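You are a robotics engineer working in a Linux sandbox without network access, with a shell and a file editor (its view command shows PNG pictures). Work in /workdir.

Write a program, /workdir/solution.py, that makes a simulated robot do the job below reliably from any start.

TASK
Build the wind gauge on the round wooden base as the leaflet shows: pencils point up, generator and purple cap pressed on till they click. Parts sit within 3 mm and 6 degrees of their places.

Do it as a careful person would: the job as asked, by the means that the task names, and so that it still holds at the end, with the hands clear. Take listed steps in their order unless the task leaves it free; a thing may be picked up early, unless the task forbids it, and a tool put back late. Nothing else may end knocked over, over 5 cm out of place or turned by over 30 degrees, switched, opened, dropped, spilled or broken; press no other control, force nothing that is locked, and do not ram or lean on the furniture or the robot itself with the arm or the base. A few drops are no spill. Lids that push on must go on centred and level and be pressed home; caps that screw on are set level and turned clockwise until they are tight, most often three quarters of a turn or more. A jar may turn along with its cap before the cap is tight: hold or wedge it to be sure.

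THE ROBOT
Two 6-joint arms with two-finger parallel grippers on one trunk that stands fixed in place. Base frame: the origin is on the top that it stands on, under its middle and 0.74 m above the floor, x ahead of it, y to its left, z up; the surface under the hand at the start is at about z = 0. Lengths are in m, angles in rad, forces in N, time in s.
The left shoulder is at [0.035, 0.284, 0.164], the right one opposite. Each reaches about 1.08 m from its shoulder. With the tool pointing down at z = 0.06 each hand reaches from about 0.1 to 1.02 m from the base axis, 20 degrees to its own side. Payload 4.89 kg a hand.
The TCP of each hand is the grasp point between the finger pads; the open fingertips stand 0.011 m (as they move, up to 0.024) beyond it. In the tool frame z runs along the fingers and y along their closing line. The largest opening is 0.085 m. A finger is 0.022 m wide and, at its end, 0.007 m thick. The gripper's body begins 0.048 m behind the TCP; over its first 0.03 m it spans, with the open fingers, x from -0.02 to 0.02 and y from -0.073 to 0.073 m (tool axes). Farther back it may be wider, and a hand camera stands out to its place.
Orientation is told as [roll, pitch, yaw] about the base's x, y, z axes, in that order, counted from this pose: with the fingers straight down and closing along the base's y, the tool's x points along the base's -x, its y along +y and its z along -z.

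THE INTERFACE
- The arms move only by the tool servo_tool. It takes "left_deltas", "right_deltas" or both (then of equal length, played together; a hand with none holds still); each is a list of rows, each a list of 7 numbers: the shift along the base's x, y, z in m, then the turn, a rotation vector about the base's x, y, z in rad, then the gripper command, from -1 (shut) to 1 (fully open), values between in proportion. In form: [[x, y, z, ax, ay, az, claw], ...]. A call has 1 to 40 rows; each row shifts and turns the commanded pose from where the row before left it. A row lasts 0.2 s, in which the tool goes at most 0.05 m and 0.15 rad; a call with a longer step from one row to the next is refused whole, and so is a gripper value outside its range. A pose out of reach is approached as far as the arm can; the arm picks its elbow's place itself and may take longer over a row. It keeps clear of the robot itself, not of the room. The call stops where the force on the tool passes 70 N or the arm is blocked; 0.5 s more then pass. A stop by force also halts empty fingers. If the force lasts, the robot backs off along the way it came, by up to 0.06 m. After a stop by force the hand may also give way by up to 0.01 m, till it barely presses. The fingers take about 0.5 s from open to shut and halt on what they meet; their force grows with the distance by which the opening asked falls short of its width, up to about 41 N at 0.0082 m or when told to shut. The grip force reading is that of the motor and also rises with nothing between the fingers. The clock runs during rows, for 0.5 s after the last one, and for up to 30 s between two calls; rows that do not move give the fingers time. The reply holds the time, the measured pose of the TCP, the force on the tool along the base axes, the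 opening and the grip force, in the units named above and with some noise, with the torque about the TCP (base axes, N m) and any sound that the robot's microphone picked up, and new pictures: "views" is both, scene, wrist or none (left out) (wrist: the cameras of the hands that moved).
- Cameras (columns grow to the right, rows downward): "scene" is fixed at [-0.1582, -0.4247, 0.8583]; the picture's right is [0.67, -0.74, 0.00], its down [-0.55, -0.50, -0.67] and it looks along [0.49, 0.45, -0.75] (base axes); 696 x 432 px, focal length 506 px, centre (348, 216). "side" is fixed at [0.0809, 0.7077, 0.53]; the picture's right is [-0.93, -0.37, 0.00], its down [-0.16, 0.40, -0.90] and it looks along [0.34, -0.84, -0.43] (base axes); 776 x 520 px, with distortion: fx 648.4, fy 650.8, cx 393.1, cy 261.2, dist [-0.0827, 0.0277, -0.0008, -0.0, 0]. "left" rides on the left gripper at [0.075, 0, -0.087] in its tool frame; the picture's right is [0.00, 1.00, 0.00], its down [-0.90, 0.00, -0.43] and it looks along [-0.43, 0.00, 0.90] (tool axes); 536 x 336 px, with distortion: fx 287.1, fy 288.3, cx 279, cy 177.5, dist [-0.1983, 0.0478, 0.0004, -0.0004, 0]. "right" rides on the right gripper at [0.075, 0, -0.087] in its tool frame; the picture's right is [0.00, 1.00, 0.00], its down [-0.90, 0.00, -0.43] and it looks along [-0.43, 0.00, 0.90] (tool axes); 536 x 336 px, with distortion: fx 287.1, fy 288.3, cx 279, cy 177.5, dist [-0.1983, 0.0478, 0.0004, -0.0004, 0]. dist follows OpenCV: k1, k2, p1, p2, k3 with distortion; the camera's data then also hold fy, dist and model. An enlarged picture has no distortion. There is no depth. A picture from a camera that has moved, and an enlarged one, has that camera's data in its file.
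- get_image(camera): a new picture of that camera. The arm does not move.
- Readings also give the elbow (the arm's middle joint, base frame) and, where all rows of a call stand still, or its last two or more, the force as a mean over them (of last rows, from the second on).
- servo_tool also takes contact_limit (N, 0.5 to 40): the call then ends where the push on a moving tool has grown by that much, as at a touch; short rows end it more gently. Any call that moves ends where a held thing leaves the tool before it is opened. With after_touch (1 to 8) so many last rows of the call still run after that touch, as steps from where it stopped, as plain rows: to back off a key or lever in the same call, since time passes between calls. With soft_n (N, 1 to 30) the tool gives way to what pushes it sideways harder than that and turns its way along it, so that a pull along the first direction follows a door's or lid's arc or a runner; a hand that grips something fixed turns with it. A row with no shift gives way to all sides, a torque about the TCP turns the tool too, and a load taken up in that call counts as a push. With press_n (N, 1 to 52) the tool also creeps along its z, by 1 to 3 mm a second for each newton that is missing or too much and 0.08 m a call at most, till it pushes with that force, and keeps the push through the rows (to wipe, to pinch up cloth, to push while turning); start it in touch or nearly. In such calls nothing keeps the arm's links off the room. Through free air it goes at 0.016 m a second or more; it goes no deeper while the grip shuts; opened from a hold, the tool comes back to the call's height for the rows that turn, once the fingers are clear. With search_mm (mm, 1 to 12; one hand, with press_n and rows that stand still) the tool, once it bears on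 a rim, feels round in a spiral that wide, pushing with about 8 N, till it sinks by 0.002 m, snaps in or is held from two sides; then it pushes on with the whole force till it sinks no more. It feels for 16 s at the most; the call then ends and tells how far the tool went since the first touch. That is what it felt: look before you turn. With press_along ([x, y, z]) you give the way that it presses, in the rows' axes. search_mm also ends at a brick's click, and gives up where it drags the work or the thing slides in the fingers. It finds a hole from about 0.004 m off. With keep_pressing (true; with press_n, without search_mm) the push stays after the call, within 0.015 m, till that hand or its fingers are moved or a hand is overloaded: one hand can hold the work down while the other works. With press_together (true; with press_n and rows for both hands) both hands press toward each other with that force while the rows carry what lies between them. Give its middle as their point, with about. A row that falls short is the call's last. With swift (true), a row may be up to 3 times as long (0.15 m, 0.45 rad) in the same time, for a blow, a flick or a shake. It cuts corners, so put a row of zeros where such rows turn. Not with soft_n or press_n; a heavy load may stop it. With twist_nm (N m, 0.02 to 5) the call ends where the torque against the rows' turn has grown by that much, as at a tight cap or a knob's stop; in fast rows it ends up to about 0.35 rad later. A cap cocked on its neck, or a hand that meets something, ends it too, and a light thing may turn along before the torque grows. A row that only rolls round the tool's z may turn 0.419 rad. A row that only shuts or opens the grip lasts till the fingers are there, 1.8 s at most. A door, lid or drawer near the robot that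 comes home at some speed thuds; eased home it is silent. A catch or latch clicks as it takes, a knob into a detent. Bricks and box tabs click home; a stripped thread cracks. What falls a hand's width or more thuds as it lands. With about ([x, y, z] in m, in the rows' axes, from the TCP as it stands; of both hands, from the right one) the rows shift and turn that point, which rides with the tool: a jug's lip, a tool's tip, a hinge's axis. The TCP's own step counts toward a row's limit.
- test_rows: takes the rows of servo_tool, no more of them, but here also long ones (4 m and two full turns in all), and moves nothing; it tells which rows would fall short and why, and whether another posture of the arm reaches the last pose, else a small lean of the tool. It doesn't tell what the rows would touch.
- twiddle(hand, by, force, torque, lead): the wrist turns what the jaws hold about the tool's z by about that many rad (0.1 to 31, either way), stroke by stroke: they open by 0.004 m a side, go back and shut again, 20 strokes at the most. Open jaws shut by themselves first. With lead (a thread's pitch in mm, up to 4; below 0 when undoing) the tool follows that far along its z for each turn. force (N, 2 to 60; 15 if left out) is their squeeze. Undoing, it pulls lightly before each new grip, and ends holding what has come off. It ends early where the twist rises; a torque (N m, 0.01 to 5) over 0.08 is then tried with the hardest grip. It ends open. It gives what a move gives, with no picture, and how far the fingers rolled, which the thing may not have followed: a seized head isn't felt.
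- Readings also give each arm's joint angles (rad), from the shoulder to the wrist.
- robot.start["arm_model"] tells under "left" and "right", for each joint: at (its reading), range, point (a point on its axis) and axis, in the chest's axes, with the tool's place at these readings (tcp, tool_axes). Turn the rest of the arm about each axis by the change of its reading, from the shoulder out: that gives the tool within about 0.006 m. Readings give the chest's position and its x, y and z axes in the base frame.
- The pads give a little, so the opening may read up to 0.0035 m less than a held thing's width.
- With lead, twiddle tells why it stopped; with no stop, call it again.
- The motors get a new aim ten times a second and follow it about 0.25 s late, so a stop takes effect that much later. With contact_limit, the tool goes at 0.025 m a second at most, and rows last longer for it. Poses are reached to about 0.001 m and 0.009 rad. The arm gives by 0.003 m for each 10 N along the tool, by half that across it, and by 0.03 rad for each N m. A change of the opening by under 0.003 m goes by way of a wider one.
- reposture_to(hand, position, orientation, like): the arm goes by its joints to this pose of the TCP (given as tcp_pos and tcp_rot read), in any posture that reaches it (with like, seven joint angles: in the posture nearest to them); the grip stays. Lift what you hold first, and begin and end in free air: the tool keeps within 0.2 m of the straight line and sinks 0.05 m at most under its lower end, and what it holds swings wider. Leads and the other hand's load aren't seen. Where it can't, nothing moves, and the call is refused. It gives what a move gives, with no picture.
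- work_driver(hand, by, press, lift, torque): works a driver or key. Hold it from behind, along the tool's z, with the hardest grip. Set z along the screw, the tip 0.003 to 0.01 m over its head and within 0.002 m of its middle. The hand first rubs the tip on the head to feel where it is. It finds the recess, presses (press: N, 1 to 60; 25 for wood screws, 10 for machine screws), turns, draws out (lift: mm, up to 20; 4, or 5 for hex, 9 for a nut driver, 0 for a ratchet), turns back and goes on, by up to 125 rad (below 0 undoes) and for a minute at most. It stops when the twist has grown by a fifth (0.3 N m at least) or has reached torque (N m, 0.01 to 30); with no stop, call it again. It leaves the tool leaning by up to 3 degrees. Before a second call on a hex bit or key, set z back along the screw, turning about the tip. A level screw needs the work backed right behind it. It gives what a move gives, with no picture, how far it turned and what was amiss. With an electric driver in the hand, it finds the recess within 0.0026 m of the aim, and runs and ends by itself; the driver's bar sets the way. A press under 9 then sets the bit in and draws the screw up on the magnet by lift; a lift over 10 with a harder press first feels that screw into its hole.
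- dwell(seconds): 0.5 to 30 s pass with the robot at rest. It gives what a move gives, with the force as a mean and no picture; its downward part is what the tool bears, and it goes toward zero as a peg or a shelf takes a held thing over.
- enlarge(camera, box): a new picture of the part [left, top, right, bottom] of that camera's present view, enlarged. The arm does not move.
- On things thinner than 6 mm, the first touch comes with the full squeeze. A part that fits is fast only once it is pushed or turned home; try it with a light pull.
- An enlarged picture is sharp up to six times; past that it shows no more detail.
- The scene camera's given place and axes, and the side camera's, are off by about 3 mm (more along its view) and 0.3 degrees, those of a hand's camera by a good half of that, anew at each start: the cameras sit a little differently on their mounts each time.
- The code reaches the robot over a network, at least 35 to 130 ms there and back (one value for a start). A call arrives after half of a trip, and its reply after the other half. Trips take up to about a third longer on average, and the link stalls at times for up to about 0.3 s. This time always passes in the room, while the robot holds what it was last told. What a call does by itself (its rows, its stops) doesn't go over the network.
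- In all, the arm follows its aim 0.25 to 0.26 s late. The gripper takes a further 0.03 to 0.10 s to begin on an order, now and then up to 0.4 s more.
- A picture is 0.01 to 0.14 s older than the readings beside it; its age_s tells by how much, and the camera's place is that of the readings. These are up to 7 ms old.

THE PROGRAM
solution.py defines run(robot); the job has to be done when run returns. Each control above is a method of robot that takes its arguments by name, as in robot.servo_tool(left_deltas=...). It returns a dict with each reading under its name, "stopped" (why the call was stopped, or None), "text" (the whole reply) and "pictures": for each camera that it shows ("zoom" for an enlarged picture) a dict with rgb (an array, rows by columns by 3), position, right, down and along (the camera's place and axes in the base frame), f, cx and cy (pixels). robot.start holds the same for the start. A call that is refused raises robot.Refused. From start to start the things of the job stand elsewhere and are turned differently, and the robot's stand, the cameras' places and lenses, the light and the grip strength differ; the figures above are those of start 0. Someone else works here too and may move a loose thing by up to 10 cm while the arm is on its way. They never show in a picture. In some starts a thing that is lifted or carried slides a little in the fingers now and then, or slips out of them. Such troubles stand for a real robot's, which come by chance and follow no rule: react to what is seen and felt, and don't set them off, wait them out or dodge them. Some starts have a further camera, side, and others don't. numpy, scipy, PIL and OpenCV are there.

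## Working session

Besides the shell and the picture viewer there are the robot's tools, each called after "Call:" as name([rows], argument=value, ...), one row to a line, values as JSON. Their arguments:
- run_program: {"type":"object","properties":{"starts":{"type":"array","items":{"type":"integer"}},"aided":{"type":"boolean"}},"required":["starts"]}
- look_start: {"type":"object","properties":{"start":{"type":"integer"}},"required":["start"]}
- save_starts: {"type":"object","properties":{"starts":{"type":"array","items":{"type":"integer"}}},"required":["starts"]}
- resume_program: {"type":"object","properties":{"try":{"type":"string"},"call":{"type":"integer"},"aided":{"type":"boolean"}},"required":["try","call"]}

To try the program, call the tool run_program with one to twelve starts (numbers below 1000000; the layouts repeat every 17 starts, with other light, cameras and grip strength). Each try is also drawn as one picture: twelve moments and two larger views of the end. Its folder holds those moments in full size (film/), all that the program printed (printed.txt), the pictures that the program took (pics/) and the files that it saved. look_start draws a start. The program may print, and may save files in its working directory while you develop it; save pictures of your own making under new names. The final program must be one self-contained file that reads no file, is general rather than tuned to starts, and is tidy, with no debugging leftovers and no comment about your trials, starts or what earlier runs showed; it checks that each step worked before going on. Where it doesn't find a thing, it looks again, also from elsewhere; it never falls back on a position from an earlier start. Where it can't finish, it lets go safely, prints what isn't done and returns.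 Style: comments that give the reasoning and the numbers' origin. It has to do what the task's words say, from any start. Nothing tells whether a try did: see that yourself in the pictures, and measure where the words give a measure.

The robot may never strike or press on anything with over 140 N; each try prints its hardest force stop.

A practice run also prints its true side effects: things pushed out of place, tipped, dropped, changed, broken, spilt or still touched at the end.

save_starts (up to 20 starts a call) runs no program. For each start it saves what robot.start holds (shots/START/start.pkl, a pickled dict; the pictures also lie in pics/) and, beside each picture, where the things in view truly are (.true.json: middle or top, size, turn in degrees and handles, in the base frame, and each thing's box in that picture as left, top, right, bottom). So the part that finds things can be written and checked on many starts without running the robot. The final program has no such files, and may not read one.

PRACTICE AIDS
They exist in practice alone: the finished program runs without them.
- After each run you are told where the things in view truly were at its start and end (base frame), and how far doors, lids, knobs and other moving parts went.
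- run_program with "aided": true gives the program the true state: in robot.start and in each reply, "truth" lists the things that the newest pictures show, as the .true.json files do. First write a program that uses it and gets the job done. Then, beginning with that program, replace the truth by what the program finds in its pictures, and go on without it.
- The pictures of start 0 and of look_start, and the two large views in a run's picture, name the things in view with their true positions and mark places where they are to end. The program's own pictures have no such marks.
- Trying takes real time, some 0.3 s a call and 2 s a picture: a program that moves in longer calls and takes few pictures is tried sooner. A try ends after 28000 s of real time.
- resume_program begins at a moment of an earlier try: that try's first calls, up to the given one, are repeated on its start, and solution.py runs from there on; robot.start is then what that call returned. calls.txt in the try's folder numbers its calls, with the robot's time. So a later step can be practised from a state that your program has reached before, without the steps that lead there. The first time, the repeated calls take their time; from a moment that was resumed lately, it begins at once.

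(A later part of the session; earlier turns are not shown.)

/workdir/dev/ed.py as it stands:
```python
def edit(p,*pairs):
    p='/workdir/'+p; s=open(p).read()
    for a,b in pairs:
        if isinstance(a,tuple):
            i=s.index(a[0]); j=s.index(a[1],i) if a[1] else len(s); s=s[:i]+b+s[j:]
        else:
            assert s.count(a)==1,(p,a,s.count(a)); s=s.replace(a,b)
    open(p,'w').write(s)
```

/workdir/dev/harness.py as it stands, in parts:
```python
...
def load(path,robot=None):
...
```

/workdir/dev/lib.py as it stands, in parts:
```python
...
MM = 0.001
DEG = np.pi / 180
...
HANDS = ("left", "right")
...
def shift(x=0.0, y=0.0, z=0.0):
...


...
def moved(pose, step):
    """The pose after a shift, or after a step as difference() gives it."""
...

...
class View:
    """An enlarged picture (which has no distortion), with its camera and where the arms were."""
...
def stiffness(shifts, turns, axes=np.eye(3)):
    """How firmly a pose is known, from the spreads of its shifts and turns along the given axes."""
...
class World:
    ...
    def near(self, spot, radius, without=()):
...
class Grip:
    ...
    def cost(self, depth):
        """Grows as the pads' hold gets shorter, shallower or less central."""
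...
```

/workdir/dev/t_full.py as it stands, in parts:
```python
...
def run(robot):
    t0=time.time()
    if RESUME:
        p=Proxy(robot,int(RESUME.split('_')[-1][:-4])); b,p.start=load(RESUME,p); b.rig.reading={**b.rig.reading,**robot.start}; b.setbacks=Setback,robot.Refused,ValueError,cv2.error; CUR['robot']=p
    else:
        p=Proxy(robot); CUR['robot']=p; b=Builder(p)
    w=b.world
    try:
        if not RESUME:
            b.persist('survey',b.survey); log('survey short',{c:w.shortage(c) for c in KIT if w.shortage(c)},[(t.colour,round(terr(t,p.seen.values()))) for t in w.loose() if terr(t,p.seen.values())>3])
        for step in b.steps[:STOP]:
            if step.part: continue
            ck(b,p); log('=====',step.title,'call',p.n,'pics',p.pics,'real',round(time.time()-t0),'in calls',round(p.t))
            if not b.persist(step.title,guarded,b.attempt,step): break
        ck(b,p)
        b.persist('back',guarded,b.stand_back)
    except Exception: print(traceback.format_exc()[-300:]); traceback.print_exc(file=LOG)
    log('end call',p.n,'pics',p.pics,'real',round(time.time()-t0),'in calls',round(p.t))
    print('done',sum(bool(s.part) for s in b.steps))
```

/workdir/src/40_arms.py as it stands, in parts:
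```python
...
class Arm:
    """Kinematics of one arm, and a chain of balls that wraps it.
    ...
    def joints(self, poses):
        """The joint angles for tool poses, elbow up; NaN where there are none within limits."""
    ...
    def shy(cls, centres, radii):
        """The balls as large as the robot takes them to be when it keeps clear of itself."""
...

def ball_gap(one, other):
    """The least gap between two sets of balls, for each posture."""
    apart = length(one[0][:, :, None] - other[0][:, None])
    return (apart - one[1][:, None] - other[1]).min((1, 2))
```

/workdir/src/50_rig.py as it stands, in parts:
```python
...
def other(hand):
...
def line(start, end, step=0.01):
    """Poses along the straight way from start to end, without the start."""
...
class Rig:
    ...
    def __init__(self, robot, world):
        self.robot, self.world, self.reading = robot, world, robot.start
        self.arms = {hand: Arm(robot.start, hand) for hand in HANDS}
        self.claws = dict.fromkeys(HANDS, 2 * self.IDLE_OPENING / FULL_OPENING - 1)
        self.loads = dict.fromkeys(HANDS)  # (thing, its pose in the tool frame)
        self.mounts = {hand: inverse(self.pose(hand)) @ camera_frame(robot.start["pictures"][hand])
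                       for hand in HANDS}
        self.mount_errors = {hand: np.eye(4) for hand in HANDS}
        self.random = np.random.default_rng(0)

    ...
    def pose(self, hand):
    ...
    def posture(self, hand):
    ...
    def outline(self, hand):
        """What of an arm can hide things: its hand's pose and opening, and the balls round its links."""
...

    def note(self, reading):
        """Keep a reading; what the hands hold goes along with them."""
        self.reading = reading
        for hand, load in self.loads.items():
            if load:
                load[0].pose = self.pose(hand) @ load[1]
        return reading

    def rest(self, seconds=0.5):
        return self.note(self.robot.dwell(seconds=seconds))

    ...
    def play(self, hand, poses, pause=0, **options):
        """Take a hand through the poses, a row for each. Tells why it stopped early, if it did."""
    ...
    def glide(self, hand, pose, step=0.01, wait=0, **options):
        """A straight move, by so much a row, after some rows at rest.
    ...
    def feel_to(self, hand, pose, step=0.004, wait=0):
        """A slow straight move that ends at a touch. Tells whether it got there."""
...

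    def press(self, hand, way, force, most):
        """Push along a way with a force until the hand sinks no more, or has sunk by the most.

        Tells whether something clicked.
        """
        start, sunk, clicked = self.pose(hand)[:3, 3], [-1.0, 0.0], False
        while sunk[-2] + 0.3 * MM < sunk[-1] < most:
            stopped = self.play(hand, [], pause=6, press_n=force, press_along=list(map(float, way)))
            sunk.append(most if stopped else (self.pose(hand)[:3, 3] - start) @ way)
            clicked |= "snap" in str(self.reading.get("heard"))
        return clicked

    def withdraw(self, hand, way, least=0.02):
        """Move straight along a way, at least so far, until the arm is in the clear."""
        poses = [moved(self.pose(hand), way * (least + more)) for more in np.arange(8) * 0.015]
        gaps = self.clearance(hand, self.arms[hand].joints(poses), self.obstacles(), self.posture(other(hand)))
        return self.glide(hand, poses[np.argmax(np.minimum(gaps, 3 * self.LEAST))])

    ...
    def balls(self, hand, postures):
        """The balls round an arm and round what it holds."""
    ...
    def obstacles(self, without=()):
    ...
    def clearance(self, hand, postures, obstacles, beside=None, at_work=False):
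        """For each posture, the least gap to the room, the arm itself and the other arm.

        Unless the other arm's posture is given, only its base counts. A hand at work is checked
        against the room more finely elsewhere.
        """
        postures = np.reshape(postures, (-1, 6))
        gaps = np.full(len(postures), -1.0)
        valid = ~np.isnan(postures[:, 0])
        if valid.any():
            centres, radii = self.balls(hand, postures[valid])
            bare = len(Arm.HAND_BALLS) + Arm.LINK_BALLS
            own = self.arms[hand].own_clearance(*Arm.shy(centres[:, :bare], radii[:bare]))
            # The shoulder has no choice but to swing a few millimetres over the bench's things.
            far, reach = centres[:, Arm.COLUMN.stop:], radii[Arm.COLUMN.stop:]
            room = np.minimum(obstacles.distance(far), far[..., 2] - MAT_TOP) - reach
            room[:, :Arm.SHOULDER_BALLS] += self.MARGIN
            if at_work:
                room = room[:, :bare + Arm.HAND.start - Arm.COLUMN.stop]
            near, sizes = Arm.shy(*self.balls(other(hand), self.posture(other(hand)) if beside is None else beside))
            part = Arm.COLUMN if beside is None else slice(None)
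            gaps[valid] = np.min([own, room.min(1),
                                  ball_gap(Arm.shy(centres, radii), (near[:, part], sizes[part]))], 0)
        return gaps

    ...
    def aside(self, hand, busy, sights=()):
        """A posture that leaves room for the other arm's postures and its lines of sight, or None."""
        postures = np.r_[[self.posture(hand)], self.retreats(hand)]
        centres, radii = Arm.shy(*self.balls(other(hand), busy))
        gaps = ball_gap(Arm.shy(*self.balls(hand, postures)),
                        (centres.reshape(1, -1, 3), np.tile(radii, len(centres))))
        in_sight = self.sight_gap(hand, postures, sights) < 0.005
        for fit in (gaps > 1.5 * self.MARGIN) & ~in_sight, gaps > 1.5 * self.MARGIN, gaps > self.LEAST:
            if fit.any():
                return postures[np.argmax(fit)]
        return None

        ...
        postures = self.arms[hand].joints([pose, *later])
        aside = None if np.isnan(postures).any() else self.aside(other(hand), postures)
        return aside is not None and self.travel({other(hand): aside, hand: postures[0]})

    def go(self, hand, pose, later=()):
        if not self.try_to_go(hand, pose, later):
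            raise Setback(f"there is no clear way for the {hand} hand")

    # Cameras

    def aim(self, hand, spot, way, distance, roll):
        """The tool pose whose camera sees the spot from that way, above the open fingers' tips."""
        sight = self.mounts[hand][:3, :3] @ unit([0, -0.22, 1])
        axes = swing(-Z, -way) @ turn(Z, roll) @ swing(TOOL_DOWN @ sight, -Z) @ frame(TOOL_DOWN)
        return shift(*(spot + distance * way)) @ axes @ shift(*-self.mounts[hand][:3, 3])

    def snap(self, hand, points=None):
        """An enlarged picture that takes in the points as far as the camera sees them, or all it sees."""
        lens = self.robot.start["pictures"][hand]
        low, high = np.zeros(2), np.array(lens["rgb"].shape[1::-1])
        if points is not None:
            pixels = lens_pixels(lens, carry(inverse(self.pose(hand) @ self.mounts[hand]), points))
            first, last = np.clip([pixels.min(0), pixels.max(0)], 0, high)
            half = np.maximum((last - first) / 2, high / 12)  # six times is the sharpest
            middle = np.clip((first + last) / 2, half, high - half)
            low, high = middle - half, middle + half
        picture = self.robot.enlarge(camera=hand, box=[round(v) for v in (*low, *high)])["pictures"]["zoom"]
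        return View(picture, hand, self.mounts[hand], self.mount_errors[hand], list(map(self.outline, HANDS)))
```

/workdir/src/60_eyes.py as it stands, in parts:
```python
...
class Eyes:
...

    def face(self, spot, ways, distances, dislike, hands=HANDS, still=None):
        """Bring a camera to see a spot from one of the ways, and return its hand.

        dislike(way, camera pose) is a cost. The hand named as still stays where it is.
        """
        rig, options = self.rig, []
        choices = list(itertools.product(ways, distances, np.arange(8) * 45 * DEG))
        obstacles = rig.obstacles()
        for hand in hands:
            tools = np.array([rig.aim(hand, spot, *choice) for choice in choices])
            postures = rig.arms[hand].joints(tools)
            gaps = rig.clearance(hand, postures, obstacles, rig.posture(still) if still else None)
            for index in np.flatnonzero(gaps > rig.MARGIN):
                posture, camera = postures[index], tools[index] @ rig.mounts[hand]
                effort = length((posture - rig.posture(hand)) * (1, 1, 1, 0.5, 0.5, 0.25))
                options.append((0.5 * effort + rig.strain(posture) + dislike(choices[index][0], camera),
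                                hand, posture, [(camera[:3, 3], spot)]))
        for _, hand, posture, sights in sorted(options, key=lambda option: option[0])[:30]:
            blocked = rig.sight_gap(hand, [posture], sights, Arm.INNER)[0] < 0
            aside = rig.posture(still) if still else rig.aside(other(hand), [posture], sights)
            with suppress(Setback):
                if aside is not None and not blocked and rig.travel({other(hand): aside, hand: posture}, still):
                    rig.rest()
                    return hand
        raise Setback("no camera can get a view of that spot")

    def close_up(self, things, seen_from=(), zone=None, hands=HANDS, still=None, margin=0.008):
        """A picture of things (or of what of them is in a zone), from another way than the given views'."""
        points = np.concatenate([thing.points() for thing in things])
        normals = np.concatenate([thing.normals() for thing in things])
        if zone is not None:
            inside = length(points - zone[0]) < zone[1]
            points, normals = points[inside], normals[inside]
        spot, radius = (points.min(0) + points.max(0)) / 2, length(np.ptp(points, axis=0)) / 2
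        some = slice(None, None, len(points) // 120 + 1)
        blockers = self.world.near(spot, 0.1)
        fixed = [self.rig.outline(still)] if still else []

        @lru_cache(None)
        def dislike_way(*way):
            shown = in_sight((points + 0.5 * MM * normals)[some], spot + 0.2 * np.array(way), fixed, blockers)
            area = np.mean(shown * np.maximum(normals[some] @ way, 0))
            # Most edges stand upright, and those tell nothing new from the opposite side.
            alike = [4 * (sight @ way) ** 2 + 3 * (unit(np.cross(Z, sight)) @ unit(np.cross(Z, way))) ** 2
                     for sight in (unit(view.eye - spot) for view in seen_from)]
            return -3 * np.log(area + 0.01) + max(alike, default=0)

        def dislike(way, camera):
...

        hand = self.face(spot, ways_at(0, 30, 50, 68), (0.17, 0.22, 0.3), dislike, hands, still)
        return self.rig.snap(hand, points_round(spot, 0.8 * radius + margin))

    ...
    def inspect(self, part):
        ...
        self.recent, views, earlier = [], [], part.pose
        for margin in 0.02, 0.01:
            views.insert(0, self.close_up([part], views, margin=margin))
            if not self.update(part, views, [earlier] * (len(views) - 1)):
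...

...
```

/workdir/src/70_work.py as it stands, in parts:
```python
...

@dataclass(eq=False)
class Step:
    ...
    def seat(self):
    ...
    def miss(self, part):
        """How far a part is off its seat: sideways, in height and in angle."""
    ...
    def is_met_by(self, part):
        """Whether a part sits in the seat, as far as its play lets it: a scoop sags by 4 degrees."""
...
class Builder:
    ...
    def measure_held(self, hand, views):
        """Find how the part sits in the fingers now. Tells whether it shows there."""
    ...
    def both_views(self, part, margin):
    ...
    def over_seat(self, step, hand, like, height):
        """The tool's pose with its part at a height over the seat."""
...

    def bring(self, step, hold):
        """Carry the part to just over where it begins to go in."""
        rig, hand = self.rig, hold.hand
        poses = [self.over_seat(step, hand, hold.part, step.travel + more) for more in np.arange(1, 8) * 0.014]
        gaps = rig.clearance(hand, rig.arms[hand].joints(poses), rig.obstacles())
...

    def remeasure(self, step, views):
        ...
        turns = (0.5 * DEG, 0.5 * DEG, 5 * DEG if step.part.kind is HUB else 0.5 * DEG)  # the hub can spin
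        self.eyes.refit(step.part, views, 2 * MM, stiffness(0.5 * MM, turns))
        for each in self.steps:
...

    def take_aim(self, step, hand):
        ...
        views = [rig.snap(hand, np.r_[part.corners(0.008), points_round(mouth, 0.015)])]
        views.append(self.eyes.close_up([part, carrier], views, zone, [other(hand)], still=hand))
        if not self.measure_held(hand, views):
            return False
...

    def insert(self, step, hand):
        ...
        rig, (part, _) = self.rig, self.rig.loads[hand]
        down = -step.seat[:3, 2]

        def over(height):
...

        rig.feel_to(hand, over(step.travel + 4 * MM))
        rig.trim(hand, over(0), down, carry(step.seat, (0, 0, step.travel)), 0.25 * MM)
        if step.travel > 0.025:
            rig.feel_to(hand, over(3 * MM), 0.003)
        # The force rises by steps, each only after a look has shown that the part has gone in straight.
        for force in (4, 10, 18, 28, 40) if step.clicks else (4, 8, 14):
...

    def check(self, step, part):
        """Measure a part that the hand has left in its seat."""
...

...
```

View /tmp/o.png

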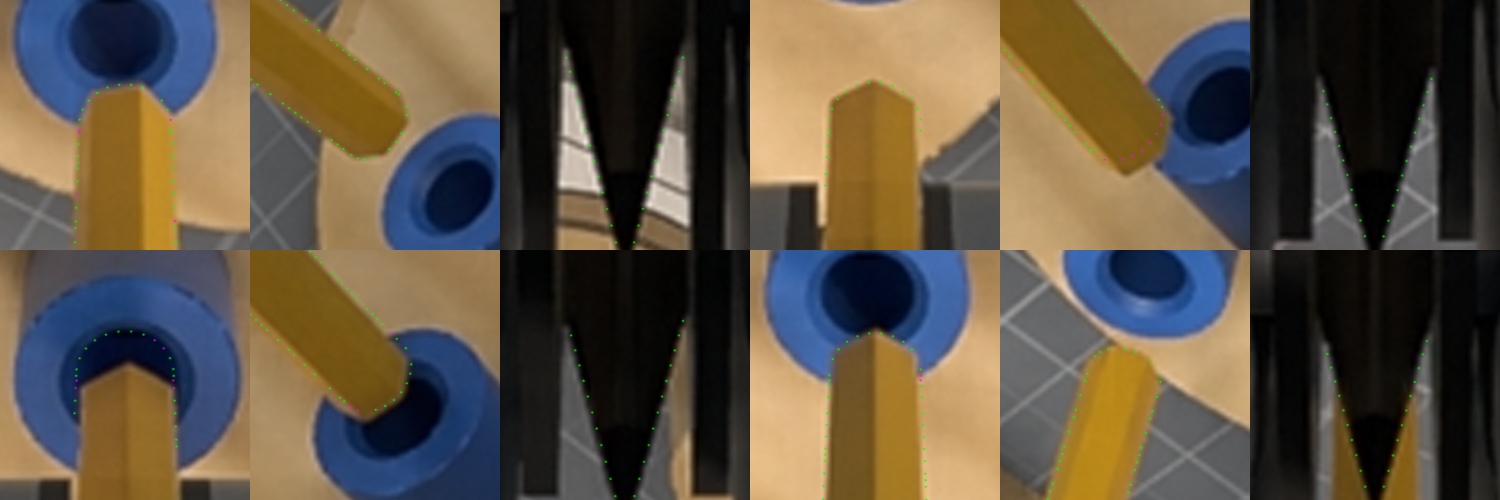

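```bash
cd /workdir; cat > /tmp/e.py <<'EOF'
from ed import edit
edit('src/50_rig.py',
('''        self.random = np''','''        self.clicks = 0  # heard so far
        self.random = np'''),
('''    def note(self, reading):
        """Keep a reading; what the hands hold goes along with them."""
        self.reading = reading
''','''    def listen(self, reply):
        self.clicks += "snap" in str(reply.get("heard"))
        return reply

    def note(self, reading):
        """Keep a reading; what the hands hold goes along with them."""
        self.reading = self.listen(reading)
'''),
('''                load[0].pose = self.pose(hand) @ load[1]
        return reading
''','''                load[0].pose = self.pose(hand) @ load[1]
'''),
('''    def rest(self, seconds=0.5):
        return self.note(self.robot.dwell(seconds=seconds))''','''    def rest(self):
        self.note(self.robot.dwell(seconds=0.5))'''),
(('    def press(self','    def withdraw('),'''    def press(self, hand, way, force, most):
        """Push along a way with a force until the hand sinks no more, or has sunk by the most."""
        start, sunk = self.pose(hand)[:3, 3], [-1.0, 0.0]
        while sunk[-2] + 0.3 * MM < sunk[-1] < most:
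            stopped = self.play(hand, [], pause=6, press_n=force, press_along=list(map(float, way)))
            sunk.append(most if stopped else (self.pose(hand)[:3, 3] - start) @ way)

'''),
('''        Unless the other arm's posture is given, only its base counts. A hand at work is checked
        against the room more finely elsewhere.''','''        Unless postures of the other arm are given beside, only its base counts. A hand at work
        is checked against the room more finely elsewhere.'''),
('''            gaps[valid] = np.min([own, room.min(1),
                                  ball_gap(Arm.shy(centres, radii), (near[:, part], sizes[part]))], 0)''',
'''            between = ball_gap(Arm.shy(centres, radii), pooled(near[:, part], sizes[part]))
            gaps[valid] = np.min([own, room.min(1), between], 0)'''),
('''        centres, radii = Arm.shy(*self.balls(other(hand), busy))
        gaps = ball_gap(Arm.shy(*self.balls(hand, postures)),
                        (centres.reshape(1, -1, 3), np.tile(radii, len(centres))))
''','''        gaps = ball_gap(Arm.shy(*self.balls(hand, postures)), pooled(*Arm.shy(*self.balls(other(hand), busy))))
'''),
('''    # Cameras
''','''    def make_room(self, hand, poses):
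        """Take the other arm aside, should it be in the way of a hand's poses."""
        idle, postures = other(hand), self.arms[hand].joints(poses)
        if not self.clearance(idle, self.posture(idle), self.obstacles(), postures)[0] > self.LEAST:
            self.go(hand, self.pose(hand), poses)

    # Cameras
'''),
('''        picture = self.robot.enlarge(camera=hand, box=[round(v) for v in (*low, *high)])["pictures"]["zoom"]
        return View(picture, hand,''','''        reply = self.listen(self.robot.enlarge(camera=hand, box=[round(v) for v in (*low, *high)]))
        return View(reply["pictures"]["zoom"], hand,'''))
edit('src/40_arms.py',('''def ball_gap(''','''def pooled(centres, radii):
    """The balls of several postures as those of one."""
    return centres.reshape(1, -1, 3), np.tile(radii, len(centres))


def ball_gap('''))
edit('src/60_eyes.py',
('''dislike, hands=HANDS, still=None):''','''dislike, hands=HANDS, busy=None):'''),
('''        dislike(way, camera pose) is a cost. The hand named as still stays where it is.
''','''        dislike(way, camera pose) is a cost. If the other arm is busy, it stays where it is, and
        room is left for the postures that it is to take.
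'''),
('obstacles, rig.posture(still) if still else None)','obstacles, busy)'),
('''            aside = rig.posture(still) if still else rig.aside(other(hand), [posture], sights)
''','''            still = None if busy is None else other(hand)
            aside = rig.posture(still) if still else rig.aside(other(hand), [posture], sights)
'''),
('seen_from=(), zone=None, hands=HANDS, still=None, margin=0.008):','seen_from, margin, zone=None, hands=HANDS, busy=None):'),
('fixed = [self.rig.outline(still)] if still else []','fixed = [self.rig.outline(hand) for hand in HANDS if hand not in hands]'),
('dislike, hands, still)','dislike, hands, busy)'),
('self.close_up([part], views, margin=margin)','self.close_up([part], views, margin)'))
edit('src/70_work.py',
('''    def bring(self''','''    def way_in_and_out(self, step, hand):
        """Tool poses on the way down to the seat, and on the way back from it."""
        poses = [self.over_seat(step, hand, self.rig.loads[hand][0].pose, height)
                 for height in np.linspace(step.travel + HOVER, 0, 3)]
        return poses + [poses[-1] @ shift(z=-0.06)]

    def bring(self'''),
('step.travel + more) for more in np.arange(1, 8) * 0.014]','step.travel + more) for more in np.arange(1, 8) * HOVER]'),
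('''@dataclass(eq=False)''','''HOVER = 0.014  # how far over the mouth of its seat a part is held while the hand takes aim


@dataclass(eq=False)'''),
('stiffness(0.5 * MM, turns)','stiffness((0.5 * MM, 0.5 * MM, 0.1 * MM), turns)'),
('''        views.append(self.eyes.close_up([part, carrier], views, zone, [other(hand)], still=hand))
''','''        busy = rig.arms[hand].joints([rig.pose(hand), *self.way_in_and_out(step, hand)])
        views.append(self.eyes.close_up([part, carrier], views, 0.008, zone, [other(hand)], busy[~np.isnan(busy[:, 0])]))
'''),
('''        down = -step.seat[:3, 2]
''','''        down, clicks = -step.seat[:3, 2], rig.clicks
'''),
('''        rig.feel_to(hand, over(step.travel + 4 * MM))
''','''        rig.make_room(hand, self.way_in_and_out(step, hand))
        rig.feel_to(hand, over(step.travel + 4 * MM))
'''),
(('        # The force rises by steps','    def check('),'''        # The force rises by steps, each only after a look has shown that the part is in line.
        for force in (4, 10, 18, 28, 40) if step.clicks else (4, 8, 14):
            rig.press(hand, down, force, step.miss(part)[1] + 3 * MM)
            if rig.clicks == clicks or not step.clicks:
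                self.measure_held(hand, self.both_views(part, 0.01))
            if rig.clicks > clicks and step.clicks:
                rig.press(hand, down, max(force, 15), 2 * MM)  # right home
                return True
            aside, height, angle = step.miss(part)
            if aside > 2 * MM or angle > 7 * DEG or not -2.5 * MM < height < step.travel * (1.2 if force < 14 else 0.5):
                break
            if not step.clicks and (step.is_met_by(part) or force == 14):
                return True
        rig.glide(hand, moved(rig.pose(hand), down * (height - step.travel - 1.5 * HOVER)), 0.004)
        return False

'''))
edit('dev/t_full.py',("b.setbacks=Setback,","b.rig.clicks=0; b.setbacks=Setback,"))
EOF
dev/py /tmp/e.py; dev/build.sh dev/harness.py dev/t_full.py; sed -n '/def play/,/def glide/p' src/50_rig.py; grep -n "rest(" src/*.py | grep -v "rest()"
```

```text
    def play(self, hand, poses, pause=0, **options):
        """Take a hand through the poses, a row for each. Tells why it stopped early, if it did."""
        poses = [self.pose(hand), *poses]
        steps = [difference(*pair) for pair in zip(poses, poses[1:])] + [np.zeros(6)] * pause
        rows = [[*map(float, step), self.claws[hand]] for step in steps]
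        for first in range(0, len(rows), 40):
            self.note(self.robot.servo_tool(**{hand + "_deltas": rows[first:first + 40]}, **options))
            self.check_load(hand)
            if self.reading["stopped"] or "out of reach" in self.reading["text"]:
                return self.reading["stopped"] or "out of reach"
        return None

    def glide(self, hand, pose, step=0.01, wait=0, **options):
src/50_rig.py:60:    def rest(self):
```

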